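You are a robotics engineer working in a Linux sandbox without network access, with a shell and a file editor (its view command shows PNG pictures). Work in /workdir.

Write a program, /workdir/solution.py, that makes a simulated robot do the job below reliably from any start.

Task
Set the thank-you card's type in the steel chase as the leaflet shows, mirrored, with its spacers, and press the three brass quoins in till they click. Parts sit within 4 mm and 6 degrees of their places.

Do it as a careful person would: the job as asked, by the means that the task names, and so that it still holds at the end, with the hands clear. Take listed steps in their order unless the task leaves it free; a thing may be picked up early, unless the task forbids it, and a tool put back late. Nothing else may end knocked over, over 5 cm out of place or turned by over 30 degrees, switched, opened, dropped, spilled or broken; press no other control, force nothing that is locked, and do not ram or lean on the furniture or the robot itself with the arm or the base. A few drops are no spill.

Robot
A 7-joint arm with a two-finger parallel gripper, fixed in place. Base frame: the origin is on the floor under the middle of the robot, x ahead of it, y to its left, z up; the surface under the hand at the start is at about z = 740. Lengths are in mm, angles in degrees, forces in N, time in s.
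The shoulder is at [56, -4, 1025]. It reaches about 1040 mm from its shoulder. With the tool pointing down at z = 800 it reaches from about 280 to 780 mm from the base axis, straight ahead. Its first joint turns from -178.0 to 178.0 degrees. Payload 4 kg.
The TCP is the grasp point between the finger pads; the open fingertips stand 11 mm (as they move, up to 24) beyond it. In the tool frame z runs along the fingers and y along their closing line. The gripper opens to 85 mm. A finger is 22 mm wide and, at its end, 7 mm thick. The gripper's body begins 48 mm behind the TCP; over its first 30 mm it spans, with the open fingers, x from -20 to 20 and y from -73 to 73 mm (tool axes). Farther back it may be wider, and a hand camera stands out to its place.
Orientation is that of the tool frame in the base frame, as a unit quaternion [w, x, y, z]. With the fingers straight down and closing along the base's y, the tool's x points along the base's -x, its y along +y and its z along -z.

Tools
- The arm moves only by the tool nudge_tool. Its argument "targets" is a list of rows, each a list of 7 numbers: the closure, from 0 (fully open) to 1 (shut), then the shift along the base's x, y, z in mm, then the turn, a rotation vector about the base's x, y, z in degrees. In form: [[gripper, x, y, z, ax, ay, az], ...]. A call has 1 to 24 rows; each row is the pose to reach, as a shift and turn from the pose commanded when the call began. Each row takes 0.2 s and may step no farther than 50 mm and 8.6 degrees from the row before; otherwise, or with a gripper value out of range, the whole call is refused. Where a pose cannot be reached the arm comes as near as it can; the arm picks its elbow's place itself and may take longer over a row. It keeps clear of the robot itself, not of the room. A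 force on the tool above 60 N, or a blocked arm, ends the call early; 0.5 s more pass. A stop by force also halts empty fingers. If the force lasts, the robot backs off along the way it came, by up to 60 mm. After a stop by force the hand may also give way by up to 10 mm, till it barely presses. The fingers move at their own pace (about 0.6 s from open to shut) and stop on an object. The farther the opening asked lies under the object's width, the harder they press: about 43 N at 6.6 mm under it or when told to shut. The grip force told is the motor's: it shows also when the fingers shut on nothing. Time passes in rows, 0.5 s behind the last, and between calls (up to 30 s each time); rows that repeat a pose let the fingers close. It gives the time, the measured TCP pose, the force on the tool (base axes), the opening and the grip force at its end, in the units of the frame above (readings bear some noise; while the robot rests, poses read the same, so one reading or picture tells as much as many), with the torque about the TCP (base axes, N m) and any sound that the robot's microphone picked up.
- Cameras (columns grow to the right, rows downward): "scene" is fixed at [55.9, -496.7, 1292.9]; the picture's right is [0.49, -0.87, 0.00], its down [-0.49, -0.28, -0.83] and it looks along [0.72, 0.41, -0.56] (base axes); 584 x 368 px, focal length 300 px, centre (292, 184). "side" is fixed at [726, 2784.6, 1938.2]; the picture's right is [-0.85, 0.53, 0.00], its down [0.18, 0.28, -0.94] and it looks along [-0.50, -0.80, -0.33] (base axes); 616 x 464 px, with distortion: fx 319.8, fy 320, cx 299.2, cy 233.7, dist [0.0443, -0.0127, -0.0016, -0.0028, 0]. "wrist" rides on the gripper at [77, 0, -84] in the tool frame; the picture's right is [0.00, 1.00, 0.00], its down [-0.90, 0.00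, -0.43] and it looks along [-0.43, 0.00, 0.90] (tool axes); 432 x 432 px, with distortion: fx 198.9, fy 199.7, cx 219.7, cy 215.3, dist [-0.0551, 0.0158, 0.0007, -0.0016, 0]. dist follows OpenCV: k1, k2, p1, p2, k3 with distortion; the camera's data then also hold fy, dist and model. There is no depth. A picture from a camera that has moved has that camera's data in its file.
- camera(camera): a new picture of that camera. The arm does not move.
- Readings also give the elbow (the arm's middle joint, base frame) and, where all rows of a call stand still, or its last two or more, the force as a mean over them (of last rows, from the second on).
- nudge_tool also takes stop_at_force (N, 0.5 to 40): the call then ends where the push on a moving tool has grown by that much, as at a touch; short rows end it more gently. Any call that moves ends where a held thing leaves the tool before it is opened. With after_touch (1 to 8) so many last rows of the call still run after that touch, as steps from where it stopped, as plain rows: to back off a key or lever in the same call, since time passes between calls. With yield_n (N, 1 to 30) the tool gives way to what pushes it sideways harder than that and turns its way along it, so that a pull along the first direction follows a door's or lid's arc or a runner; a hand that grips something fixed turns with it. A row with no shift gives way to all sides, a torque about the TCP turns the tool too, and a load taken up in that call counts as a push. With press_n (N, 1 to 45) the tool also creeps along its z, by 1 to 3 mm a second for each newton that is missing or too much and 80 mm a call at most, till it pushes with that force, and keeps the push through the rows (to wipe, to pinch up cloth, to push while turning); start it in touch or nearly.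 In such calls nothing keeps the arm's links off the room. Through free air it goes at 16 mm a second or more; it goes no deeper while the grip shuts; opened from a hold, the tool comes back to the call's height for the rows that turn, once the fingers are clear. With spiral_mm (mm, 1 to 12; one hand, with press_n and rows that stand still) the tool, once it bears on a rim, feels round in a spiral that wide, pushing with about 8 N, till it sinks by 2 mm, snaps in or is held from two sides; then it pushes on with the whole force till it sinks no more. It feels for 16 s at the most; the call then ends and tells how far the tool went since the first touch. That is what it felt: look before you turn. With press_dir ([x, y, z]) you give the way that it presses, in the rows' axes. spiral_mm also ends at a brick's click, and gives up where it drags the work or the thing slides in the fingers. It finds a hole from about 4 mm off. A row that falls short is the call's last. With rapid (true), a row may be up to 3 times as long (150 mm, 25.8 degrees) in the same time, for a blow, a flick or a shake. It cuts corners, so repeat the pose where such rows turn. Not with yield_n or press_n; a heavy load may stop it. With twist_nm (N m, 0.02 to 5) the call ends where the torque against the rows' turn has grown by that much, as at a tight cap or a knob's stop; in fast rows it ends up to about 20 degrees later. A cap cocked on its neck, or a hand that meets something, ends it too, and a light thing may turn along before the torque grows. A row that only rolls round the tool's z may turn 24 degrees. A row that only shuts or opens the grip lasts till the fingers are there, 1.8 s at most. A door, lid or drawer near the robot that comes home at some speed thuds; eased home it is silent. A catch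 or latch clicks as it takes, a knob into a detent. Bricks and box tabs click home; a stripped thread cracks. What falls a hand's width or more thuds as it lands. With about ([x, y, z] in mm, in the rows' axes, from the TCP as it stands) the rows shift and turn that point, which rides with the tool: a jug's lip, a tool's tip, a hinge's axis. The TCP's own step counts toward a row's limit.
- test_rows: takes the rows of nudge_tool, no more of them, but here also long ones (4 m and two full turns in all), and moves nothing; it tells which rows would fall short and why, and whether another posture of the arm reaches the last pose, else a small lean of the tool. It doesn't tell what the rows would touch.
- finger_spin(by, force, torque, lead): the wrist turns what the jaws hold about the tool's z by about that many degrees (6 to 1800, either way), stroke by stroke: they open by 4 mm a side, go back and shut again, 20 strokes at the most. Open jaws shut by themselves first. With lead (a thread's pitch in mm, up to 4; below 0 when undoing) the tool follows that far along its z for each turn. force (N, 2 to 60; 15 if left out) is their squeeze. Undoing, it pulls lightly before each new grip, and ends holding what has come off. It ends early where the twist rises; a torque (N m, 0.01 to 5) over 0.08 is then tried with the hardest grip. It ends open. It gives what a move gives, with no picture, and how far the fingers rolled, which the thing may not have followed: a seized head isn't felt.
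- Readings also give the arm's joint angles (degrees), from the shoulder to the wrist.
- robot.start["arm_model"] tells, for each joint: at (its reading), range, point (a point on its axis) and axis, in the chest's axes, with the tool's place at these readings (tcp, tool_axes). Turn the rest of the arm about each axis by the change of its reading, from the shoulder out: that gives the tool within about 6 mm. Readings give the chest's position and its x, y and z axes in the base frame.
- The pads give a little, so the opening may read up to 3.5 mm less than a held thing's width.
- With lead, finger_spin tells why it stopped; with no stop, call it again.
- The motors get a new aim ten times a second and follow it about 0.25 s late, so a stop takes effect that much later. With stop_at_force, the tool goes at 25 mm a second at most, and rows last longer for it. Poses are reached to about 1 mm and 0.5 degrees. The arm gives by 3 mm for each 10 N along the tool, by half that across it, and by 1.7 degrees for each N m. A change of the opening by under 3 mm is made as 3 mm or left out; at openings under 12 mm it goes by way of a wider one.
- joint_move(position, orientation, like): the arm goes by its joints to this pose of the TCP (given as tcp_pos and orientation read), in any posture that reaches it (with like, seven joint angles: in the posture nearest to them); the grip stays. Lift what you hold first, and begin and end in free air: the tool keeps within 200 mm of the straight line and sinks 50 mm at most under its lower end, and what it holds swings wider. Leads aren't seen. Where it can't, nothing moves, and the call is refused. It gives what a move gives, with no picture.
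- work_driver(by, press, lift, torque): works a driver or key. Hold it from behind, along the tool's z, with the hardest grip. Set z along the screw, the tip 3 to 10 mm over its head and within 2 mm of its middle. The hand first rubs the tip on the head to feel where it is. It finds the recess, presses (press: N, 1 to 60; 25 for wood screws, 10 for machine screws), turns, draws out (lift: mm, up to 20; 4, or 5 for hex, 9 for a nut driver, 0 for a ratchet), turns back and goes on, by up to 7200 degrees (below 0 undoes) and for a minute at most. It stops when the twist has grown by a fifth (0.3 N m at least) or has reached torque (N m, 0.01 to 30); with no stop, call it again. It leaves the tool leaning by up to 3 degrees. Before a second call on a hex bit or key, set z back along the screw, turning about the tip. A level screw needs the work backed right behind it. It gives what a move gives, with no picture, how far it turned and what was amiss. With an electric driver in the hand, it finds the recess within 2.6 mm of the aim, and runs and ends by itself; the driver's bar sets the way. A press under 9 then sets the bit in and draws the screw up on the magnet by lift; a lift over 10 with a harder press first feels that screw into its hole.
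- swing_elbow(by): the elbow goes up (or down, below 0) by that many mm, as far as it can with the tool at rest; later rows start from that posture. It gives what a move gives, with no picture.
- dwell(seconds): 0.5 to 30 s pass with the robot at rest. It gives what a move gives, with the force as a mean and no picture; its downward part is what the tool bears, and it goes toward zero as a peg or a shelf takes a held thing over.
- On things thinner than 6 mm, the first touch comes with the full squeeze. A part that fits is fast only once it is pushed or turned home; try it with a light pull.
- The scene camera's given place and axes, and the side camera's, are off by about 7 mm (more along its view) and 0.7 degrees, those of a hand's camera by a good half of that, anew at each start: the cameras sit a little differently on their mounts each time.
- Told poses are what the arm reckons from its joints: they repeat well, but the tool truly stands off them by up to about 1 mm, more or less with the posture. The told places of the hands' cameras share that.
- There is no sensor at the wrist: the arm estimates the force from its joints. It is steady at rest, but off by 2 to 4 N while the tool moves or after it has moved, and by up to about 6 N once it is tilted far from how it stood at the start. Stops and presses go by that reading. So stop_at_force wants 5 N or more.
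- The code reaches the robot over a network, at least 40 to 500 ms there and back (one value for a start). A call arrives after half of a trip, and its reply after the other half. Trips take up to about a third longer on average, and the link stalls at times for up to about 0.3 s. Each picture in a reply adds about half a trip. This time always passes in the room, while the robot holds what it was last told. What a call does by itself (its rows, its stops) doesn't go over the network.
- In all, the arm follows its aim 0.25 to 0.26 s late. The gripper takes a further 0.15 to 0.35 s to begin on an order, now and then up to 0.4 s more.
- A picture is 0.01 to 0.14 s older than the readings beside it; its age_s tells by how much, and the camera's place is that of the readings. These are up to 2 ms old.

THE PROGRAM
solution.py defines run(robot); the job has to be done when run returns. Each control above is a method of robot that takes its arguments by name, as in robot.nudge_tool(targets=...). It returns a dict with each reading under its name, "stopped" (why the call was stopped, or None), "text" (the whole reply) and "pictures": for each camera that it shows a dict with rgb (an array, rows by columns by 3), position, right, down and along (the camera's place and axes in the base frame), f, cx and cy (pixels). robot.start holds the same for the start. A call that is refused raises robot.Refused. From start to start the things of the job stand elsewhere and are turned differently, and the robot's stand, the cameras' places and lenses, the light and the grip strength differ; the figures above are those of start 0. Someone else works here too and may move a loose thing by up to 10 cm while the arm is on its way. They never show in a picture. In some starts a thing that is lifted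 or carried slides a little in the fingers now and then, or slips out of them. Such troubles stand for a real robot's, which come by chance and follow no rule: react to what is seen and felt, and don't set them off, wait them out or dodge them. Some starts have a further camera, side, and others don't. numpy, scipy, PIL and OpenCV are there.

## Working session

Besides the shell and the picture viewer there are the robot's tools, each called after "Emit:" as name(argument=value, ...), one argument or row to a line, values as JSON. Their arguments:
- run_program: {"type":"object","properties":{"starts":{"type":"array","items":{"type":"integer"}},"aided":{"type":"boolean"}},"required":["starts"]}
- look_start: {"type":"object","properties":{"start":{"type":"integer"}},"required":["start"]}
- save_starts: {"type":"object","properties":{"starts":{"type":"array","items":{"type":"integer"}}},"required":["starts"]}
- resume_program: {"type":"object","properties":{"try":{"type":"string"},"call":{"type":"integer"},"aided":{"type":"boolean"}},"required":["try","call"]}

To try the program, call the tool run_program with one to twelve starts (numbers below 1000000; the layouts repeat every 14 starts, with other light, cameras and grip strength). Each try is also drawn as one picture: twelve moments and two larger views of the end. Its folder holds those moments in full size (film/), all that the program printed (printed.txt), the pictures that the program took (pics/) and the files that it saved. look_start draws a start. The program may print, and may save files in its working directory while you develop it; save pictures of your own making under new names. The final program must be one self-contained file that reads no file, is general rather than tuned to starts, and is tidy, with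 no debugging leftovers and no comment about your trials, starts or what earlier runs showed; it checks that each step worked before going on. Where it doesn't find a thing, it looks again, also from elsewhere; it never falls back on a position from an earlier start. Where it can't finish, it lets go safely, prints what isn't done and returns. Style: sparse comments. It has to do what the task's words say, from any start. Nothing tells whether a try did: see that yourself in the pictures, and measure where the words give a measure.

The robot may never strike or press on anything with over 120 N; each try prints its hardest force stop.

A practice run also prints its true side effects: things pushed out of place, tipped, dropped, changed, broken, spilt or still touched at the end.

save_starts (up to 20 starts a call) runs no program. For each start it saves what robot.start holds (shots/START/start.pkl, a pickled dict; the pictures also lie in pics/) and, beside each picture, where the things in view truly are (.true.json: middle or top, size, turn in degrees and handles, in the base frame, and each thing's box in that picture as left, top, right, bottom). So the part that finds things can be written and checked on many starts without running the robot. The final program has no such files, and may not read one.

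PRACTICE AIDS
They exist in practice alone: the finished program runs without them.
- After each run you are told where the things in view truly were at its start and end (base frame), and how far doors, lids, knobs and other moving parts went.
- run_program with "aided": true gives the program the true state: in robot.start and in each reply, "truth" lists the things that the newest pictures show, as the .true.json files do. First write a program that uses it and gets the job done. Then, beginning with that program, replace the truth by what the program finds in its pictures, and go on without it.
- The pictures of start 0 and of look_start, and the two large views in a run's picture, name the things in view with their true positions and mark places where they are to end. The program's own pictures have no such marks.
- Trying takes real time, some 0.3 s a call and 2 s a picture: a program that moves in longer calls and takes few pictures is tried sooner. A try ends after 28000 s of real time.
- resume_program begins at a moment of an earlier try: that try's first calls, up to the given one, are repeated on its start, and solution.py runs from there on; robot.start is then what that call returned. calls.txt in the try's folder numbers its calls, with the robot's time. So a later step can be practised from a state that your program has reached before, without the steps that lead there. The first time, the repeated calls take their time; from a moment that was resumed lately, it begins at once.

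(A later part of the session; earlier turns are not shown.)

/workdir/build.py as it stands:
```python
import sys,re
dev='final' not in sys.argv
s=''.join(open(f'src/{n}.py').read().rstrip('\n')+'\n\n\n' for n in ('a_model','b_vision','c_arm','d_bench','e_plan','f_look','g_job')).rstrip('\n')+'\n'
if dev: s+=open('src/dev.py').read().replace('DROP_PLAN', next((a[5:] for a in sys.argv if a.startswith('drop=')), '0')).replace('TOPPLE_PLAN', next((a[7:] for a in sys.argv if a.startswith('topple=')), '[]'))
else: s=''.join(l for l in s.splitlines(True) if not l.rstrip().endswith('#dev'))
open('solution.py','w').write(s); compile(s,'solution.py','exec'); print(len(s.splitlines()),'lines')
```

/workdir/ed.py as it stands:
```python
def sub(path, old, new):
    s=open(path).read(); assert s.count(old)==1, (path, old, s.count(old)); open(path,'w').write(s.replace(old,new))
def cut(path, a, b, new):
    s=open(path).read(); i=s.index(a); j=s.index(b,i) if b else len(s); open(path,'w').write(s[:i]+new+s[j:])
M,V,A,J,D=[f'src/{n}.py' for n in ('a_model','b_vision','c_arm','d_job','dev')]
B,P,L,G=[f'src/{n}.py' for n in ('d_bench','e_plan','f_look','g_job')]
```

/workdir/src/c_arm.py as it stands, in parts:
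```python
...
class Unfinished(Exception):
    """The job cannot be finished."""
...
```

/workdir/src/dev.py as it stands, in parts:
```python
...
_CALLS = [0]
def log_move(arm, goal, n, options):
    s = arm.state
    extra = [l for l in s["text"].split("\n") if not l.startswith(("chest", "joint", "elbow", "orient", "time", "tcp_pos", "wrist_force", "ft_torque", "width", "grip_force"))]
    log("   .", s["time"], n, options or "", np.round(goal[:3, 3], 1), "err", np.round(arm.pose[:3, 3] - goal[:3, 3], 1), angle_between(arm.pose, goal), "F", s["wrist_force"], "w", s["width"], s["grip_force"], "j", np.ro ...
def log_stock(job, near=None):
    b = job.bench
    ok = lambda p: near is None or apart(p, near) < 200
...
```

```bash
cd /workdir && cat src/a_model.py src/e_plan.py
```

```text
"""Sets the thank-you card's type in the chase and locks it with the three quoins.

Lengths are in mm, angles in degrees. A part's frame has its origin under its middle and z up.
The chase's frame has x to the right and y up as in the leaflet's view from above.
"""
import time
from contextlib import suppress
from dataclasses import dataclass
from functools import cached_property, lru_cache
from itertools import combinations, product

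import cv2
import numpy as np
from scipy.optimize import least_squares
from scipy.spatial.transform import Rotation

UP = np.array([0.0, 0.0, 1.0])


def turn(axis, degrees):
    return Rotation.from_euler(axis, degrees, degrees=True).as_matrix()


def wrap(angle, period=360):
    return (angle + period / 2) % period - period / 2


def along(heading):
    return np.array([np.cos(np.radians(heading)), np.sin(np.radians(heading)), 0.0])


def frame(origin=(0, 0, 0), rotation=None):
    m = np.eye(4)
    m[:3, 3] = origin
    if rotation is not None:
        m[:3, :3] = rotation
    return m


def flat(x, y, z, yaw):
    return frame((x, y, z), turn("z", yaw))


def apply(m, points):
    return np.asarray(points, float) @ m[:3, :3].T + m[:3, 3]


def inverse(m):
    return np.linalg.inv(m)


def yaw_of(m):
    return np.degrees(np.arctan2(m[1, 0], m[0, 0]))


def shifted(pose, shift):
    return frame(pose[:3, 3] + shift, pose[:3, :3])


def apart(a, b):
    """The distance of two points, seen from above."""
    return float(np.hypot(*(a[:2] - b[:2])))


def grid(xs, ys, zs):
    return np.stack(np.meshgrid(xs, ys, zs, indexing="ij"), -1).reshape(-1, 3).astype(float)


# ---------------------------------------------------------------- the parts and the form

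def rectangle(length, width):
    return turned([(length / 2, -width / 2), (length / 2, width / 2)])


def arc(x, y, radius, start, end):
    return [(x + radius * np.cos(a), y + radius * np.sin(a)) for a in np.radians(np.linspace(start, end, 7))]


def mirrored(half):
    return half + [(-x, y) for x, y in half[::-1]]


def turned(half):
    return half + [(-x, -y) for x, y in half]


@dataclass(frozen=True, eq=False)
class Kind:
    name: str
    family: str
    stuff: str
    size: tuple
    period: int = 180   # the part looks the same after this turn
    marks: tuple = ()   # outline of the glyph or knob, then of its hole
    mark_height: float = 0.0

    @property
    def height(self):
        return max(self.size[2], self.mark_height)


def type_block(name, width, period, *marks):
    return Kind(name, "type", "pale wood", (width, 42.0, 22.0), period, marks, 23.0)


TYPE = {kind.name: kind for kind in (
    type_block("T", 27, 360, mirrored([(3.5, -17.5), (3.5, 11), (11.3, 11), (11.3, 17.5)])),
    type_block("H", 32, 180, turned([(6.6, -3.2), (6.6, -17.5), (13.6, -17.5), (13.6, 17.5), (6.6, 17.5), (6.6, 3.2)])),
    type_block("A", 33, 360, mirrored([(5.9, -10.2), (8.1, -17.5), (14.7, -17.5), (4, 17.5)]),
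               [(3.7, -3.7), (0, 8), (-3.7, -3.7)]),
    type_block("N", 30, 180, turned([(6, 3.2), (6, -17.5), (12.8, -17.5), (12.8, 17.5), (5.4, 17.5)])),
    type_block("K", 28, 360, [(5, -17.5), (12, -17.5), (12, 17.5), (5, 17.5), (5, 6.5), (-3.5, 17.5), (-12, 17.5),
                              (-1.3, 3.3), (-11.8, -17.5), (-4.2, -17.5), (3.4, -3.2), (5, -5.3)]),
    type_block("Y", 32, 360, mirrored([(3.5, -17.5), (3.5, -2.7), (14.4, 17.5), (7, 17.5), (0.1, 5.3)])),
    type_block("O", 31, 180, turned(arc(0, 4.4, 13.1, 0, 180)), turned(arc(0, 4.4, 6.4, 0, 180))),
    type_block("U", 29, 360, arc(0, -5.1, 12.4, 180, 360) + [(12.4, 17.5), (5.4, 17.5)]
               + arc(0, -5.2, 5.4, 360, 180) + [(-5.4, 17.5), (-12.4, 17.5)]),
    type_block("heart", 29, 360, mirrored([(0.1, -10.3), (7.7, -3), (11.6, 2), (12, 6), (10, 9.4), (6.5, 10.9),
                                           (3, 10), (0.1, 7.4)])),
)}
WIDE_DARK = Kind("wide dark spacer", "spacer", "dark wood", (166.0, 25.0, 15.0))
NARROW_DARK = Kind("narrow dark spacer", "spacer", "dark wood", (166.0, 17.0, 15.0))
WIDE_PALE = Kind("wide pale spacer", "spacer", "pale wood", (151.0, 34.0, 15.0))
NARROW_PALE = Kind("narrow pale spacer", "spacer", "pale wood", (151.0, 17.0, 15.0))
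KNOB = (28.0, 12.0)
QUOIN = Kind("quoin", "quoin", "brass", (56.0, 22.0, 15.0), 180, (rectangle(*KNOB),), 23.0)
SPACERS = (WIDE_DARK, NARROW_DARK, WIDE_PALE, NARROW_PALE)

FLOOR, RIM = 4.0, 19.0
OUTER = (126.8, 106.6)
CHASE = Kind("chase", "chase", "steel", (2 * OUTER[0], 2 * OUTER[1], RIM + 2))
LEFT, RIGHT, TOP, BOTTOM = -104.8, 103.0, 84.7, -82.6
NOTCH_DEPTH, NOTCH_HALF = 8.6, 28.5
FOOT_NOTCHES, SIDE_NOTCH = (-44.0, 36.2), 1.05
POCKET = ([(LEFT, TOP), (LEFT, BOTTOM)]
          + [(x + s * NOTCH_HALF, BOTTOM - d * NOTCH_DEPTH) for x in FOOT_NOTCHES
             for s, d in ((-1, 0), (-1, 1), (1, 1), (1, 0))]
          + [(RIGHT, BOTTOM)]
          + [(RIGHT + d * NOTCH_DEPTH, SIDE_NOTCH + s * NOTCH_HALF) for s, d in ((-1, 0), (-1, 1), (1, 1), (1, 0))]
          + [(RIGHT, TOP)])
HOLLOWS = ([(LEFT, RIGHT, BOTTOM, TOP), (0, RIGHT + NOTCH_DEPTH, SIDE_NOTCH - NOTCH_HALF, SIDE_NOTCH + NOTCH_HALF)]
           + [(x - NOTCH_HALF, x + NOTCH_HALF, BOTTOM - NOTCH_DEPTH, 0) for x in FOOT_NOTCHES])


def gap_to_box(points, half):
    """Horizontal distance from a rectangle round the origin, below 0 inside."""
    q = np.abs(points[..., :2]) - half
    return np.linalg.norm(np.maximum(q, 0), axis=-1) + np.minimum(q.max(-1), 0)


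def depth_in_pocket(points):
    """How far points in the chase's frame lie inside its walls."""
    return np.max([-gap_to_box(points[..., :2] - [(a + b) / 2, (c + d) / 2], [(b - a) / 2, (d - c) / 2])
                   for a, b, c, d in HOLLOWS], 0)


@dataclass(eq=False)
class Slot:
    kind: Kind
    x: float
    y: float
    yaw: float = 0.0
    beside_type: bool = False   # a finger has to fit between this spacer and the taller type

    @property
    def pose(self):
        return flat(self.x, self.y, FLOOR, self.yaw)

    @property
    def outward(self):
        """From the type towards the quoins, across this part."""
        return along(self.yaw - 90)

    def error(self, pose):
        """A pose in the chase as a shift and a turn from this place."""
        return pose[:3, 3] - self.pose[:3, 3], wrap(yaw_of(pose) - self.yaw, self.kind.period)


def line_of_type(names, y):
    """A line is given as it prints, and is set from right to left."""
    slots, x = [], -79.5
    for name in names[::-1]:
        width = TYPE[name].size[0] + 0.2
        slots.append(Slot(TYPE[name], x + width / 2, y))
        x += width
    return slots


FORM = ([Slot(WIDE_DARK, -92.1, 1.05, 90), Slot(WIDE_PALE, -4.0, 67.5)]
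        + line_of_type("THANK", 29.3)
        + [Slot(NARROW_PALE, -4.0, -0.4, beside_type=True)]
        + line_of_type(["heart", "Y", "O", "U", "heart"], -30.1)
        + [Slot(NARROW_PALE, -4.0, -59.8, beside_type=True), Slot(NARROW_DARK, 80.3, 1.05, 90, beside_type=True)]
        + [Slot(QUOIN, x, -79.9) for x in FOOT_NOTCHES] + [Slot(QUOIN, 100.3, SIDE_NOTCH, 90)])


@dataclass(eq=False)
class Part:
    kind: Kind
    pose: np.ndarray
    score: float = 0.0
    distance: float = 0.0   # from the camera that saw it
    askew: bool = False     # not known to stand upright on the mat or the chase's floor

    @cached_property
    def corners(self):
        length, width, height = self.kind.size
        return apply(self.pose, grid([-length / 2, length / 2], [-width / 2, width / 2], [0, height]))

    @cached_property
    def at(self):
        return self.corners.mean(0)

    @property
    def tilt(self):
        return np.degrees(np.arccos(np.clip(self.pose[2, 2], -1, 1)))

    @property
    def top(self):
        return max(self.corners[:, 2].max(), apply(self.pose, self.kind.height * UP)[2])

    @cached_property
    def box(self):
        """The part as it lies, on whichever face: a level frame under its middle, and its extents there."""
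        x, y, _ = self.pose[:3, int(abs(self.pose[2, 0]) > 0.7)]
        base = flat(*self.at[:2], self.corners[:, 2].min(), np.degrees(np.arctan2(y, x)))
        return base, np.ptp(apply(inverse(base), self.corners), axis=0)

    def gap_to(self, points):
        base, size = self.box
        return gap_to_box((points - base[:3, 3]) @ base[:3, :3], size[:2] / 2)

    def moved(self, by):
        return Part(self.kind, by @ self.pose, self.score, self.distance, self.askew)


def on_its_side(spacer):
    _, width, height = spacer.kind.size
    return Part(spacer.kind, spacer.pose @ frame((0, height / 2, width / 2), turn("x", 90)), askew=True)
# ---------------------------------------------------------------- planning

CARRY = 40.0   # how far above the table a carried part travels
LAY_ATTITUDES = np.array([hand(0, tilt) for tilt in range(-36, 57)] + [hand(0, 0, lean) for lean in (-57, 57)])


@dataclass
class Grasp:
    part: Part
    closed: Part        # the part as it will lie between the closed fingers
    pose: np.ndarray
    width: float
    opening: float
    cost: float
    exact: bool = False   # fit for setting the part in the chase


def righting(held):
    """The hand's attitude that brings a held part nearest to upright, and the angle that is then left."""
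    ups = LAY_ATTITUDES[:, 2] @ held.pose[:3, 2]
    ups = np.abs(ups) if held.kind.family == "spacer" else ups
    return LAY_ATTITUDES[np.argmax(ups)], np.degrees(np.arccos(min(1.0, ups.max())))


class Planner:
    def __init__(self, arm, bench):
        self.arm, self.bench = arm, bench

    def clearance(self, pose, opening, but=None):
        return self.bench.room(apply(pose, hand_shape(round(opening))), but)

    def vantage(self, point, earlier=(), distance=220):
        """A pose that shows a point well above the fingers, from another side than the earlier views do."""
        arm, options = self.arm, []
        sights = [(point - view.eye) / np.linalg.norm(point - view.eye) for view in earlier]
        for tilt, roll in product((20, 6, 34, 48, 58, -15), range(-135, 136, 45)):
            rotation = hand(arm.polar(point)[1] + roll, tilt)
            pose = hand_at(point, rotation, CAMERA_AT + distance * (CAMERA_AXES[2] - 0.35 * CAMERA_AXES[1]))
            sight = point - apply(pose, CAMERA_AT)
            sameness = sum(max(0, 40 - np.degrees(np.arccos(min(1, s @ sight / np.linalg.norm(sight))))) for s in sights)
            if abs(roll) < 145 - tilt and arm.reaches(pose) and arm.lowest_tip(pose, 14) > self.bench.table + 45:
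                options.append((abs(tilt - 20) / 2 + angle_between(pose, arm.aim) / 10 + 2 * sameness, pose))
        return next((pose for _, pose in sorted(options, key=lambda o: o[0]) if self.clearance(pose, 14) > 5), None)

    def seats(self, slot, in_part):
        """The slot's poses, half turns included, that the hand can reach with this hold on the part."""
        arm, chase = self.arm, self.bench.chase
        poses = [slot.pose @ flat(0, 0, 0, a) for a in range(0, 360, slot.kind.period)]
        poses = [p for p in poses if arm.reaches(chase @ shifted(p, 35 * UP) @ in_part)]
        return sorted(poses, key=lambda p: abs(arm.roll(chase @ p @ in_part)))

    def exact_grasps(self, part, slot):
        """Upright grips across the part, shallow enough for the fingertips to stay above the chase's rim."""
        arm, width = self.arm, part.kind.size[1]
        tips = 10.0 if part.kind.family == "type" else 4.5
        for half_turn in (0, 180) if not part.askew else ():
            in_part = hand_at(tips * UP, hand(half_turn), fingertip(width) * UP)
            pose, seats = part.pose @ in_part, self.seats(slot, in_part)
            if seats and arm.reaches(pose) and arm.reaches(shifted(pose, 75 * UP)):
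                rolls = abs(arm.roll(pose)), abs(arm.roll(self.bench.chase @ seats[0] @ in_part))
                for spare in (14, 8):
                    yield Grasp(part, part, pose, width, width + spare, max(rolls) / 20 + (14 - spare) / 2, True)

    def rough_holds(self, part):
        """Places for the fingertips on a part in any attitude, with the part as the closing fingers square it."""
        size = np.array(part.kind.size)
        for across, axis in enumerate(part.pose[:3, :3].T):
            if abs(axis[2]) > 0.72 or size[across] > 70:
                continue
            heading = np.degrees(np.arctan2(axis[1], axis[0])) + 90
            swing = turn("z", heading) @ turn("x", np.degrees(np.arcsin(axis[2]))) @ turn("z", -heading)
            squared = part.moved(frame(part.at, swing) @ frame(-part.at))
            lengthwise, upward = sorted({0, 1, 2} - {across}, key=lambda k: abs(squared.pose[2, k]))
            half = min(size[k] / 2 / max(0.01, abs(squared.pose[2, k])) for k in (lengthwise, upward))
            span = np.ptp(part.corners @ along(heading - 90))
            for offset in (0, -30, 30, -55, 55) if size[lengthwise] > 100 else (0,):
                x, y, z = squared.at + offset * squared.pose[:3, lengthwise]
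                # A part that is to be rolled over sideways has to stand out well beyond the fingertips.
                heights = ((z - half + 3, 12 * (across == 2)), (z + half - 8, 6), (self.bench.table + RIM + 1.3, 8))
                for (tips, cost), half_turn in product(heights, (0, 180)):
                    if z - half + 2.9 < tips < z + half - 3.5:
                        cost += abs(offset) / 7 + 8 * (size[across] > 50) + 30 * abs(axis[2])
                        yield flat(x, y, tips, heading + half_turn), squared, size[across], span, cost
        if part.kind is QUOIN and part.tilt < 25:
            for half_turn in (0, 180):
                yield flat(*apply(part.pose, 16.5 * UP), yaw_of(part.pose) + half_turn), part, KNOB[1], KNOB[1], 14

    def rough_grasps(self, part):
        """Grips for moving a part, tilted and askew as far parts need them."""
        arm = self.arm
        for place, squared, width, span, base_cost in self.rough_holds(part):
            skews = (0,) if part.askew or place[2, 3] > part.pose[2, 3] + 4 else (0, -15, 15, -30, 30)
            for tilt, skew in product((0, 15, 25, 35, 43, 50, -15, -25, -35), skews):
                centre = place @ flat(0, 0, 0, skew)
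                pose = centre @ hand_at(0 * UP, hand(0, tilt), [-11 * np.sign(tilt), 0, fingertip(width)])
                if arm.reaches(pose):
                    closed = squared.moved(centre @ inverse(place))
                    cost = 20 + base_cost + abs(tilt) / 3 + abs(skew) * max(part.kind.size) / 200 + abs(arm.roll(pose)) / 15
                    if part.askew:
                        cost += righting(closed.moved(inverse(pose)))[1]
                    for spare in (14, 6):
                        opening = span + spare + abs(np.sin(np.radians(skew))) * (40 + width / 2)
                        if opening <= OPEN:
                            yield Grasp(part, closed, pose, width, opening, cost + (14 - spare) / (1 if part.askew else 1.5))

    def cheapest(self, grasps, limit):
        best, aim = None, self.arm.aim
        for grasp in sorted(grasps, key=lambda g: g.cost):
            if grasp.cost >= limit:
                break
            room = self.clearance(grasp.pose, grasp.opening, grasp.part)
            grasp.cost += 2 * max(0, 6 - room) + 12 * max(0, 1.5 - room) + angle_between(grasp.pose, aim) / 60
            if grasp.cost < limit and room > -3:
                best, limit = grasp, grasp.cost
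        return best

    def best_grasp(self, part, slot):
        exact = self.cheapest(self.exact_grasps(part, slot), 45)
        if exact and exact.cost < 24:
            return exact
        return self.cheapest(self.rough_grasps(part), exact.cost if exact else 300) or exact

    def free_spot(self, slot):
        """The tool's pose for laying the held part down where it can be taken again for its slot."""
        arm, bench, held = self.arm, self.bench, self.arm.held
        attitude, left = righting(held)
        lying = held.moved(frame(rotation=attitude))
        lowest = min(lying.corners[:, 2].min(), (hand_shape(round(arm.width + 6)) @ attitude[2]).min() - 1.5)
        outline = np.vstack([np.linspace(a, b, 12 if apart(a, b) > 70 else 3) for a, b in combinations(lying.corners, 2)])
        now = held.moved(arm.pose).at
        options = []
        for radius, bearing, roll in product(range(340, 700, 30), range(-70, 71, 4), range(-140, 141, 35)):
            spot = flat(*arm.spot(radius, bearing, bench.table - lowest), bearing + roll) @ flat(*-lying.at[:2], 0, 0)
            tool = spot @ frame(rotation=attitude)
            if arm.reaches(tool) and arm.stretch(tool) > 380:
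                cost = apart(spot[:3, 3], now) / 30 + abs(roll - arm.roll(arm.pose)) / 12
                options.append((cost, spot, tool))
        best, best_cost = None, np.inf
        for cost, spot, tool in sorted(options, key=lambda option: option[0]):
            if cost >= best_cost:
                break
            points = apply(spot, outline) * [1, 1, 0] + (bench.table + 6) * UP
            room = bench.room(points) if bench.to_chase(points).min() > 8 else 0
            if room > 8 and bench.mat.read(bench.mat.inside, points).min() > 25:
                laid = Part(held.kind, flat(*held.moved(tool).at[:2], bench.table, yaw_of(spot @ lying.pose)))
                again = [g.cost + 3 * max(0, 12 - self.clearance(g.pose, g.opening)) for g in self.exact_grasps(laid, slot)]
                room = min(room, 15 + self.clearance(tool, arm.width + 6))
                cost += min(again, default=200) + 3 * max(0, (32 if left < 10 else 60) - room) + 200 * (room < 17)
                if cost < best_cost:
                    best, best_cost = tool, cost
        if best is None:
            raise Setback("there is no free spot on the mat")
        return best

    def rake(self, part):
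        """The pose with the fingertips behind a part that no grasp reaches."""
        arm, options = self.arm, []
        base, size = part.box
        bearing = arm.polar(part.at)[1]
        for offset, swerve, tilt in product((0,) if size[0] < 100 else (-55, 55), (0, -20, 20), (25, 35, 45, 52)):
            point = apply(base, [offset, 0, 4])
            while part.gap_to(point) < 12 + size[2] * np.tan(np.radians(tilt)):
                point += along(bearing + swerve)
            pose = hand_at(point, hand(bearing + swerve, tilt), [-11, 0, fingertip(14)])
            if arm.reaches(pose) and (room := self.clearance(pose, 14, part)) > -5:
                options.append((tilt + abs(swerve) / 2 - 4 * min(room, 10), pose))
        if not options:
            raise Setback(f"the {part.kind.name} is out of reach")
        return min(options, key=lambda option: option[0])[1]
```

```bash
cd /workdir && python3 - <<'E'
from ed import *
sub(D,'def log_move(arm, goal, n, options):\n    s = arm.state\n','def log_move(arm, goal, n, options):\n    s = arm.state\n    if s["time"] > 2300 and not _CALLS[0]:\n        _CALLS[0] = 1\n        raise Unfinished("DEV CAP")\n')
E
python3 build.py; nproc
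```

```text
1947 lines
2
```

Emit:
run_program(
  starts=[15,23,18,21,22,24,25,26,27,42],
)

```text
start 15: the program ran to its end; ended at 822 s after 489 calls; force stops 0; side effects: none; picture: runs/020_start15/film.png
truly, at the start (base frame, mm): steel chase middle [624.0, -101.0, 749.0], turned -90.0 degrees; wide dark spacer middle [582.0, -426.0, 747.0], turned -180.0 degrees; narrow dark spacer middle [580.0, -281.0, 747.0], turned -175.0 degrees; wide pale spacer middle [937.0, -336.0, 747.0], turned -175.0 degrees; letter t type middle [579.0, 225.0, 752.0], turned -48.0 degrees; letter h type middle [467.0, 203.0, 752.0], turned -81.0 degrees; letter a type middle [432.0, 74.0, 752.0], turned -20.0 degrees; letter n type middle [469.0, -83.0, 752.0], turned 165.0 degrees; letter k type middle [643.0, 92.0, 752.0], turned 131.0 degrees; narrow pale spacer middle [504.0, -347.0, 747.0], turned 12.0 degrees; heart ornament middle [560.0, 115.0, 752.0], turned -46.0 degrees; letter y type middle [779.0, 80.0, 752.0], turned 154.0 degrees; letter o type middle [786.0, -35.0, 752.0], turned -127.0 degrees; letter u type middle [644.0, 311.0, 752.0], turned -89.0 degrees; heart ornament middle [448.0, -14.0, 752.0], turned -172.0 degrees; narrow pale spacer middle [688.0, -554.0, 747.0], turned 166.0 degrees
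truly, at the end (base frame, mm): steel chase middle [624.0, -101.0, 749.0], turned -90.0 degrees; wide dark spacer middle [625.0, -9.0, 751.0], turned -180.0 degrees; narrow dark spacer middle [625.0, -181.0, 751.0], turned -180.0 degrees; wide pale spacer middle [692.0, -97.0, 751.0], turned 90.0 degrees; letter t type middle [654.0, -158.0, 756.0], turned -90.0 degrees; letter h type middle [654.0, -129.0, 756.0], turned -90.0 degrees; letter a type middle [654.0, -96.0, 756.0], turned -90.0 degrees; letter n type middle [654.0, -65.0, 756.0], turned 90.0 degrees; letter k type middle [654.0, -35.0, 756.0], turned -90.0 degrees; narrow pale spacer middle [624.0, -97.0, 751.0], turned -90.0 degrees; heart ornament middle [595.0, -36.0, 756.0], turned -90.0 degrees; letter y type middle [594.0, -126.0, 756.0], turned -90.0 degrees; letter o type middle [595.0, -94.0, 756.0], turned 90.0 degrees; letter u type middle [595.0, -65.0, 756.0], turned -90.0 degrees; heart ornament middle [594.0, -157.0, 756.0], turned -90.0 degrees; narrow pale spacer middle [565.0, -97.0, 751.0], turned 90.0 degrees
setback 706.0 the fingers missed the quoin
The form is set and its three quoins have clicked.

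start 23: the program ran to its end; ended at 797 s after 490 calls; force stops 0; side effects: none; picture: runs/020_start23/film.png
truly, at the start (base frame, mm): steel chase middle [446.0, 41.0, 749.0], turned 3.0 degrees; wide dark spacer middle [829.0, -314.0, 747.0], turned 93.0 degrees; narrow dark spacer middle [664.0, -103.0, 747.0], turned 84.0 degrees; wide pale spacer middle [545.0, -536.0, 747.0], turned 131.0 degrees; letter t type middle [639.0, 394.0, 752.0], turned -76.0 degrees; letter h type middle [392.0, 400.0, 752.0], turned 142.0 degrees; letter a type middle [788.0, 319.0, 752.0], turned 122.0 degrees; letter n type middle [628.0, 139.0, 752.0], turned 53.0 degrees; letter k type middle [687.0, 306.0, 752.0], turned 62.0 degrees; narrow pale spacer middle [539.0, -278.0, 747.0], turned -2.0 degrees; heart ornament middle [528.0, 398.0, 752.0], turned -96.0 degrees; letter y type middle [793.0, 22.0, 752.0], turned -95.0 degrees; letter o type middle [540.0, 219.0, 752.0], turned 32.0 degrees; letter u type middle [515.0, 535.0, 752.0], turned 9.0 degrees; heart ornament middle [710.0, 166.0, 752.0], turned -166.0 degrees; narrow pale spacer middle [482.0, -218.0, 747.0], turned 17.0 degrees
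truly, at the end (base frame, mm): steel chase middle [446.0, 41.0, 749.0], turned 3.0 degrees; wide dark spacer middle [354.0, 38.0, 751.0], turned -87.0 degrees; narrow dark spacer middle [525.0, 45.0, 751.0], turned -87.0 degrees; wide pale spacer middle [438.0, 108.0, 751.0], turned -177.0 degrees; letter t type middle [501.0, 73.0, 756.0], turned 2.0 degrees; letter h type middle [472.0, 71.0, 756.0], turned -177.0 degrees; letter a type middle [440.0, 70.0, 756.0], turned 3.0 degrees; letter n type middle [408.0, 68.0, 756.0], turned 3.0 degrees; letter k type middle [379.0, 67.0, 756.0], turned 3.0 degrees; narrow pale spacer middle [441.0, 40.0, 751.0], turned 3.0 degrees; heart ornament middle [382.0, 8.0, 756.0], turned 3.0 degrees; letter y type middle [472.0, 12.0, 756.0], turned 3.0 degrees; letter o type middle [441.0, 11.0, 756.0], turned 3.0 degrees; letter u type middle [411.0, 9.0, 756.0], turned 3.0 degrees; heart ornament middle [503.0, 14.0, 756.0], turned 3.0 degrees; narrow pale spacer middle [444.0, -19.0, 751.0], turned 3.0 degrees
The form is set and its three quoins have clicked.

start 18: the program ran to its end; ended at 763 s after 468 calls; force stops 0; side effects: none; picture: runs/020_start18/film.png
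truly, at the start (base frame, mm): steel chase middle [624.0, -151.0, 749.0], turned -90.0 degrees; wide dark spacer middle [598.0, -441.0, 747.0], turned 3.0 degrees; narrow dark spacer middle [647.0, -308.0, 747.0], turned 3.0 degrees; wide pale spacer middle [519.0, -682.0, 747.0], turned 29.0 degrees; letter t type middle [634.0, 210.0, 752.0], turned 178.0 degrees; letter h type middle [373.0, 109.0, 752.0], turned 40.0 degrees; letter a type middle [654.0, 304.0, 752.0], turned 90.0 degrees; letter n type middle [780.0, 101.0, 752.0], turned 27.0 degrees; letter k type middle [593.0, 92.0, 752.0], turned -1.0 degrees; narrow pale spacer middle [598.0, -374.0, 747.0], turned -10.0 degrees; heart ornament middle [443.0, 39.0, 752.0], turned 18.0 degrees; letter y type middle [444.0, -71.0, 752.0], turned 171.0 degrees; letter o type middle [694.0, 88.0, 752.0], turned 84.0 degrees; letter u type middle [474.0, 122.0, 752.0], turned -83.0 degrees; heart ornament middle [573.0, 210.0, 752.0], turned 149.0 degrees; narrow pale spacer middle [395.0, -314.0, 747.0], turned -114.0 degrees
truly, at the end (base frame, mm): steel chase middle [624.0, -151.0, 749.0], turned -90.0 degrees; wide dark spacer middle [625.0, -59.0, 751.0], turned 0.0 degrees; narrow dark spacer middle [625.0, -231.0, 751.0], turned 0.0 degrees; wide pale spacer middle [692.0, -147.0, 751.0], turned -90.0 degrees; letter t type middle [653.0, -209.0, 756.0], turned -90.0 degrees; letter h type middle [654.0, -179.0, 756.0], turned -90.0 degrees; letter a type middle [654.0, -147.0, 756.0], turned -90.0 degrees; letter n type middle [654.0, -115.0, 756.0], turned -90.0 degrees; letter k type middle [654.0, -86.0, 756.0], turned -90.0 degrees; narrow pale spacer middle [624.0, -147.0, 751.0], turned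 -90.0 degrees; heart ornament middle [595.0, -86.0, 756.0], turned -90.0 degrees; letter y type middle [594.0, -176.0, 756.0], turned -90.0 degrees; letter o type middle [594.0, -145.0, 756.0], turned 90.0 degrees; letter u type middle [595.0, -115.0, 756.0], turned -90.0 degrees; heart ornament middle [594.0, -208.0, 756.0], turned -90.0 degrees; narrow pale spacer middle [565.0, -147.0, 751.0], turned -90.0 degrees
setback 342.1 the narrow pale spacer slipped out
The form is set and its three quoins have clicked.

start 21: the program ran to its end; ended at 980 s after 547 calls; force stops 0; side effects: none; picture: runs/020_start21/film.png
truly, at the start (base frame, mm): steel chase middle [550.0, -62.0, 749.0], turned -171.0 degrees; wide dark spacer middle [639.0, -346.0, 747.0], turned -4.0 degrees; narrow dark spacer middle [606.0, -252.0, 747.0], turned 0.0 degrees; wide pale spacer middle [656.0, -566.0, 747.0], turned -107.0 degrees; letter t type middle [438.0, 412.0, 752.0], turned -67.0 degrees; letter h type middle [743.0, 392.0, 752.0], turned -12.0 degrees; letter a type middle [576.0, 193.0, 752.0], turned -158.0 degrees; letter n type middle [482.0, 259.0, 752.0], turned -175.0 degrees; letter k type middle [735.0, -144.0, 752.0], turned 148.0 degrees; narrow pale spacer middle [612.0, -292.0, 747.0], turned -1.0 degrees; heart ornament middle [769.0, 146.0, 752.0], turned 0.0 degrees; letter y type middle [781.0, 59.0, 752.0], turned -12.0 degrees; letter o type middle [585.0, 385.0, 752.0], turned 166.0 degrees; letter u type middle [494.0, 129.0, 752.0], turned 34.0 degrees; heart ornament middle [664.0, 157.0, 752.0], turned -54.0 degrees; narrow pale spacer middle [646.0, -412.0, 747.0], turned 17.0 degrees
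truly, at the end (base frame, mm): steel chase middle [550.0, -62.0, 749.0], turned -171.0 degrees; wide dark spacer middle [641.0, -49.0, 751.0], turned -81.0 degrees; narrow dark spacer middle [472.0, -75.0, 751.0], turned -81.0 degrees; wide pale spacer middle [565.0, -129.0, 751.0], turned 9.0 degrees; letter t type middle [498.0, -101.0, 756.0], turned -171.0 degrees; letter h type middle [527.0, -96.0, 756.0], turned 9.0 degrees; letter a type middle [559.0, -91.0, 756.0], turned -171.0 degrees; letter n type middle [590.0, -86.0, 756.0], turned -171.0 degrees; letter k type middle [619.0, -82.0, 756.0], turned -171.0 degrees; narrow pale spacer middle [554.0, -62.0, 751.0], turned 9.0 degrees; heart ornament middle [490.0, -42.0, 756.0], turned -171.0 degrees; letter y type middle [521.0, -37.0, 756.0], turned -171.0 degrees; letter o type middle [552.0, -32.0, 756.0], turned -171.0 degrees; letter u type middle [581.0, -28.0, 756.0], turned -171.0 degrees; heart ornament middle [610.0, -23.0, 756.0], turned -171.0 degrees; narrow pale spacer middle [545.0, -3.0, 751.0], turned 9.0 degrees
setback 150.6 the fingers missed the wide pale spacer
setback 353.5 the arm stopped: it fell short
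setback 790.3 the quoin slipped out
setback 932.2 the quoin slipped out
The form is set and its three quoins have clicked.

start 22: the program ran to its end; ended at 811 s after 484 calls; force stops 0; side effects: none; picture: runs/020_start22/film.png
truly, at the start (base frame, mm): steel chase middle [510.0, -46.0, 749.0], turned -91.0 degrees; wide dark spacer middle [692.0, -333.0, 747.0], turned 3.0 degrees; narrow dark spacer middle [730.0, -150.0, 747.0], turned 42.0 degrees; wide pale spacer middle [650.0, -603.0, 747.0], turned -9.0 degrees; letter t type middle [576.0, 343.0, 752.0], turned -177.0 degrees; letter h type middle [361.0, 242.0, 752.0], turned -148.0 degrees; letter a type middle [682.0, 144.0, 752.0], turned 129.0 degrees; letter n type middle [676.0, 254.0, 752.0], turned 118.0 degrees; letter k type middle [507.0, 313.0, 752.0], turned 91.0 degrees; narrow pale spacer middle [774.0, -543.0, 747.0], turned -76.0 degrees; heart ornament middle [780.0, 149.0, 752.0], turned -32.0 degrees; letter y type middle [702.0, -38.0, 752.0], turned 66.0 degrees; letter o type middle [788.0, 61.0, 752.0], turned 178.0 degrees; letter u type middle [392.0, 144.0, 752.0], turned -134.0 degrees; heart ornament middle [593.0, 168.0, 752.0], turned -156.0 degrees; narrow pale spacer middle [522.0, -432.0, 747.0], turned -40.0 degrees
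truly, at the end (base frame, mm): steel chase middle [510.0, -46.0, 749.0], turned -91.0 degrees; wide dark spacer middle [512.0, 46.0, 751.0], turned -1.0 degrees; narrow dark spacer middle [510.0, -125.0, 751.0], turned -1.0 degrees; wide pale spacer middle [577.0, -42.0, 751.0], turned -91.0 degrees; letter t type middle [539.0, -104.0, 756.0], turned -91.0 degrees; letter h type middle [539.0, -74.0, 756.0], turned 89.0 degrees; letter a type middle [539.0, -42.0, 756.0], turned -91.0 degrees; letter n type middle [540.0, -10.0, 756.0], turned -91.0 degrees; letter k type middle [540.0, 19.0, 756.0], turned -91.0 degrees; narrow pale spacer middle [451.0, -41.0, 751.0], turned -91.0 degrees; heart ornament middle [480.0, -102.0, 756.0], turned -91.0 degrees; letter y type middle [480.0, -71.0, 756.0], turned -91.0 degrees; letter o type middle [480.0, -39.0, 756.0], turned 89.0 degrees; letter u type middle [481.0, -9.0, 756.0], turned -91.0 degrees; heart ornament middle [481.0, 20.0, 756.0], turned -91.0 degrees; narrow pale spacer middle [510.0, -41.0, 751.0], turned -91.0 degrees
setback 100.4 the arm stopped: stopped in row 6: the force on the tool changed by as much as was asked; 
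setback 634.1 the arm stopped: it fell short
setback 770.5 the quoin slipped out
The form is set and its three quoins have clicked.

start 24: the program ran to its end; ended at 777 s after 482 calls; force stops 0; side effects: none; picture: runs/020_start24/film.png
truly, at the start (base frame, mm): steel chase middle [638.0, -164.0, 749.0], turned -87.0 degrees; wide dark spacer middle [541.0, -492.0, 747.0], turned -175.0 degrees; narrow dark spacer middle [627.0, -337.0, 747.0], turned -169.0 degrees; wide pale spacer middle [705.0, -536.0, 747.0], turned 65.0 degrees; letter t type middle [526.0, 291.0, 752.0], turned -33.0 degrees; letter h type middle [707.0, 93.0, 752.0], turned -170.0 degrees; letter a type middle [642.0, 23.0, 752.0], turned 118.0 degrees; letter n type middle [509.0, 89.0, 752.0], turned 31.0 degrees; letter k type middle [418.0, -189.0, 752.0], turned 159.0 degrees; narrow pale spacer middle [432.0, -375.0, 747.0], turned 156.0 degrees; heart ornament middle [620.0, 247.0, 752.0], turned -162.0 degrees; letter y type middle [488.0, 181.0, 752.0], turned -40.0 degrees; letter o type middle [397.0, -90.0, 752.0], turned 58.0 degrees; letter u type middle [764.0, 23.0, 752.0], turned 42.0 degrees; heart ornament middle [561.0, 159.0, 752.0], turned -152.0 degrees; narrow pale spacer middle [796.0, -515.0, 747.0], turned 100.0 degrees
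truly, at the end (base frame, mm): steel chase middle [638.0, -164.0, 749.0], turned -87.0 degrees; wide dark spacer middle [633.0, -72.0, 751.0], turned -177.0 degrees; narrow dark spacer middle [644.0, -243.0, 751.0], turned -177.0 degrees; wide pale spacer middle [705.0, -156.0, 751.0], turned 93.0 degrees; letter t type middle [671.0, -219.0, 756.0], turned -87.0 degrees; letter h type middle [669.0, -190.0, 756.0], turned 93.0 degrees; letter a type middle [667.0, -157.0, 756.0], turned -87.0 degrees; letter n type middle [665.0, -126.0, 756.0], turned -87.0 degrees; letter k type middle [664.0, -97.0, 756.0], turned -87.0 degrees; narrow pale spacer middle [638.0, -160.0, 751.0], turned 93.0 degrees; heart ornament middle [611.0, -222.0, 756.0], turned -87.0 degrees; letter y type middle [610.0, -191.0, 756.0], turned -87.0 degrees; letter o type middle [608.0, -159.0, 756.0], turned -87.0 degrees; letter u type middle [606.0, -129.0, 756.0], turned -87.0 degrees; heart ornament middle [605.0, -101.0, 756.0], turned -87.0 degrees; narrow pale spacer middle [579.0, -163.0, 751.0], turned 93.0 degrees
setback 182.6 the fingers missed the K
setback 563.4 the arm stopped: it fell short
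The form is set and its three quoins have clicked.

start 25: the program ran to its end; ended at 851 s after 481 calls; force stops 0; side effects: none; picture: runs/020_start25/film.png
truly, at the start (base frame, mm): steel chase middle [624.0, 99.0, 749.0], turned -90.0 degrees; wide dark spacer middle [761.0, -263.0, 747.0], turned 108.0 degrees; narrow dark spacer middle [656.0, -275.0, 747.0], turned -77.0 degrees; wide pale spacer middle [477.0, -353.0, 747.0], turned -160.0 degrees; letter t type middle [563.0, 281.0, 752.0], turned -151.0 degrees; letter h type middle [669.0, 391.0, 752.0], turned -179.0 degrees; letter a type middle [568.0, 561.0, 752.0], turned -174.0 degrees; letter n type middle [382.0, 487.0, 752.0], turned 141.0 degrees; letter k type middle [563.0, 481.0, 752.0], turned 154.0 degrees; narrow pale spacer middle [602.0, -163.0, 747.0], turned 1.0 degrees; heart ornament middle [451.0, 282.0, 752.0], turned 123.0 degrees; letter y type middle [765.0, 276.0, 752.0], turned -60.0 degrees; letter o type middle [378.0, 211.0, 752.0], turned -95.0 degrees; letter u type middle [426.0, 134.0, 752.0], turned -27.0 degrees; heart ornament middle [466.0, 357.0, 752.0], turned -47.0 degrees; narrow pale spacer middle [493.0, -228.0, 747.0], turned -11.0 degrees
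truly, at the end (base frame, mm): steel chase middle [624.0, 99.0, 749.0], turned -90.0 degrees; wide dark spacer middle [625.0, 191.0, 751.0], turned 180.0 degrees; narrow dark spacer middle [626.0, 19.0, 751.0], turned 0.0 degrees; wide pale spacer middle [692.0, 103.0, 751.0], turned -90.0 degrees; letter t type middle [654.0, 41.0, 756.0], turned -90.0 degrees; letter h type middle [654.0, 71.0, 756.0], turned -90.0 degrees; letter a type middle [654.0, 104.0, 756.0], turned -90.0 degrees; letter n type middle [654.0, 135.0, 756.0], turned 90.0 degrees; letter k type middle [654.0, 164.0, 756.0], turned -90.0 degrees; narrow pale spacer middle [624.0, 103.0, 751.0], turned 90.0 degrees; heart ornament middle [595.0, 43.0, 756.0], turned -90.0 degrees; letter y type middle [595.0, 73.0, 756.0], turned -90.0 degrees; letter o type middle [595.0, 105.0, 756.0], turned 90.0 degrees; letter u type middle [595.0, 135.0, 756.0], turned -90.0 degrees; heart ornament middle [595.0, 164.0, 756.0], turned -90.0 degrees; narrow pale spacer middle [565.0, 103.0, 751.0], turned 90.0 degrees
setback 335.4 the H slipped out
The form is set and its three quoins have clicked.

start 26: the program ran to its end; ended at 806 s after 471 calls; force stops 0; side effects: none; picture: runs/020_start26/film.png
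truly, at the start (base frame, mm): steel chase middle [624.0, -101.0, 749.0], turned -90.0 degrees; wide dark spacer middle [634.0, -414.0, 747.0], turned 86.0 degrees; narrow dark spacer middle [682.0, -298.0, 747.0], turned -179.0 degrees; wide pale spacer middle [725.0, -412.0, 747.0], turned 92.0 degrees; letter t type middle [573.0, 185.0, 752.0], turned 74.0 degrees; letter h type middle [745.0, 192.0, 752.0], turned 160.0 degrees; letter a type middle [683.0, 99.0, 752.0], turned -40.0 degrees; letter n type middle [575.0, 88.0, 752.0], turned -30.0 degrees; letter k type middle [651.0, 350.0, 752.0], turned -74.0 degrees; narrow pale spacer middle [441.0, -78.0, 747.0], turned -120.0 degrees; heart ornament middle [406.0, 60.0, 752.0], turned 61.0 degrees; letter y type middle [748.0, 70.0, 752.0], turned -173.0 degrees; letter o type middle [556.0, 300.0, 752.0], turned 107.0 degrees; letter u type middle [468.0, 327.0, 752.0], turned 107.0 degrees; heart ornament middle [331.0, 16.0, 752.0], turned 115.0 degrees; narrow pale spacer middle [500.0, -327.0, 747.0], turned -25.0 degrees
truly, at the end (base frame, mm): steel chase middle [624.0, -101.0, 749.0], turned -90.0 degrees; wide dark spacer middle [625.0, -9.0, 751.0], turned 180.0 degrees; narrow dark spacer middle [625.0, -181.0, 751.0], turned -180.0 degrees; wide pale spacer middle [692.0, -97.0, 751.0], turned 90.0 degrees; letter t type middle [654.0, -158.0, 756.0], turned -90.0 degrees; letter h type middle [654.0, -129.0, 756.0], turned 90.0 degrees; letter a type middle [654.0, -96.0, 756.0], turned -90.0 degrees; letter n type middle [654.0, -65.0, 756.0], turned -90.0 degrees; letter k type middle [654.0, -36.0, 756.0], turned -90.0 degrees; narrow pale spacer middle [565.0, -97.0, 751.0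], turned -90.0 degrees; heart ornament middle [594.0, -157.0, 756.0], turned -90.0 degrees; letter y type middle [595.0, -126.0, 756.0], turned -90.0 degrees; letter o type middle [595.0, -95.0, 756.0], turned 90.0 degrees; letter u type middle [595.0, -65.0, 756.0], turned -90.0 degrees; heart ornament middle [595.0, -36.0, 756.0], turned -90.0 degrees; narrow pale spacer middle [624.0, -97.0, 751.0], turned -90.0 degrees
The form is set and its three quoins have clicked.

start 27: the program ran to its end; ended at 915 s after 493 calls; force stops 0; side effects: none; picture: runs/020_start27/film.png
truly, at the start (base frame, mm): steel chase middle [482.0, -56.0, 749.0], turned -177.0 degrees; wide dark spacer middle [838.0, -442.0, 747.0], turned 112.0 degrees; narrow dark spacer middle [574.0, -245.0, 747.0], turned 5.0 degrees; wide pale spacer middle [663.0, -449.0, 747.0], turned 61.0 degrees; letter t type middle [712.0, 227.0, 752.0], turned -87.0 degrees; letter h type middle [571.0, 314.0, 752.0], turned -61.0 degrees; letter a type middle [730.0, 339.0, 752.0], turned 163.0 degrees; letter n type middle [540.0, 452.0, 752.0], turned -108.0 degrees; letter k type middle [780.0, 94.0, 752.0], turned 150.0 degrees; narrow pale spacer middle [381.0, -232.0, 747.0], turned 10.0 degrees; heart ornament middle [577.0, 382.0, 752.0], turned 163.0 degrees; letter y type middle [691.0, 164.0, 752.0], turned -29.0 degrees; letter o type middle [532.0, 106.0, 752.0], turned 2.0 degrees; letter u type middle [620.0, 236.0, 752.0], turned 84.0 degrees; heart ornament middle [791.0, 275.0, 752.0], turned 162.0 degrees; narrow pale spacer middle [503.0, -446.0, 747.0], turned -109.0 degrees
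truly, at the end (base frame, mm): steel chase middle [482.0, -56.0, 749.0], turned -177.0 degrees; wide dark spacer middle [574.0, -52.0, 751.0], turned 93.0 degrees; narrow dark spacer middle [402.0, -62.0, 751.0], turned -87.0 degrees; wide pale spacer middle [490.0, -123.0, 751.0], turned -177.0 degrees; letter t type middle [426.0, -89.0, 756.0], turned -177.0 degrees; letter h type middle [456.0, -87.0, 756.0], turned 3.0 degrees; letter a type middle [488.0, -85.0, 756.0], turned -177.0 degrees; letter n type middle [520.0, -83.0, 756.0], turned -177.0 degrees; letter k type middle [549.0, -82.0, 756.0], turned -177.0 degrees; narrow pale spacer middle [486.0, -56.0, 751.0], turned 3.0 degrees; heart ornament middle [545.0, -23.0, 756.0], turned -177.0 degrees; letter y type middle [455.0, -28.0, 756.0], turned -177.0 degrees; letter o type middle [486.0, -26.0, 756.0], turned 3.0 degrees; letter u type middle [516.0, -25.0, 756.0], turned -177.0 degrees; heart ornament middle [424.0, -30.0, 756.0], turned -177.0 degrees; narrow pale spacer middle [482.0, 3.0, 751.0], turned 3.0 degrees
setback 145.2 the wide dark spacer slipped out
setback 728.9 the narrow dark spacer slipped out
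The form is set and its three quoins have clicked.

start 42: the program ran to its end; ended at 775 s after 495 calls; force stops 0; side effects: none; picture: runs/020_start42/film.png
truly, at the start (base frame, mm): steel chase middle [446.0, 35.0, 749.0], turned -41.0 degrees; wide dark spacer middle [750.0, -139.0, 747.0], turned 110.0 degrees; narrow dark spacer middle [592.0, -192.0, 747.0], turned 4.0 degrees; wide pale spacer middle [547.0, -511.0, 747.0], turned -32.0 degrees; letter t type middle [560.0, 488.0, 752.0], turned -46.0 degrees; letter h type middle [625.0, 246.0, 752.0], turned -108.0 degrees; letter a type middle [696.0, 74.0, 752.0], turned -14.0 degrees; letter n type middle [620.0, 375.0, 752.0], turned -11.0 degrees; letter k type middle [762.0, 79.0, 752.0], turned 93.0 degrees; narrow pale spacer middle [608.0, -272.0, 747.0], turned 4.0 degrees; heart ornament middle [472.0, 318.0, 752.0], turned 144.0 degrees; letter y type middle [659.0, -96.0, 752.0], turned 155.0 degrees; letter o type middle [750.0, 171.0, 752.0], turned -109.0 degrees; letter u type middle [785.0, 379.0, 752.0], turned -134.0 degrees; heart ornament middle [732.0, 279.0, 752.0], turned 90.0 degrees; narrow pale spacer middle [553.0, -357.0, 747.0], turned -22.0 degrees
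truly, at the end (base frame, mm): steel chase middle [446.0, 35.0, 749.0], turned -40.0 degrees; wide dark spacer middle [377.0, 96.0, 751.0], turned -130.0 degrees; narrow dark spacer middle [508.0, -15.0, 751.0], turned 50.0 degrees; wide pale spacer middle [487.0, 90.0, 751.0], turned -40.0 degrees; letter t type middle [509.0, 21.0, 756.0], turned -40.0 degrees; letter h type middle [486.0, 40.0, 756.0], turned 140.0 degrees; letter a type middle [462.0, 61.0, 756.0], turned -40.0 degrees; letter n type middle [438.0, 81.0, 756.0], turned -40.0 degrees; letter k type middle [416.0, 100.0, 756.0], turned -40.0 degrees; narrow pale spacer middle [443.0, 38.0, 751.0], turned -40.0 degrees; heart ornament middle [378.0, 55.0, 756.0], turned -40.0 degrees; letter y type middle [446.0, -4.0, 756.0], turned -40.0 degrees; letter o type middle [422.0, 17.0, 756.0], turned 140.0 degrees; letter u type middle [399.0, 37.0, 756.0], turned -40.0 degrees; heart ornament middle [470.0, -24.0, 756.0], turned -40.0 degrees; narrow pale spacer middle [405.0, -7.0, 751.0], turned -41.0 degrees
The form is set and its three quoins have clicked.
```

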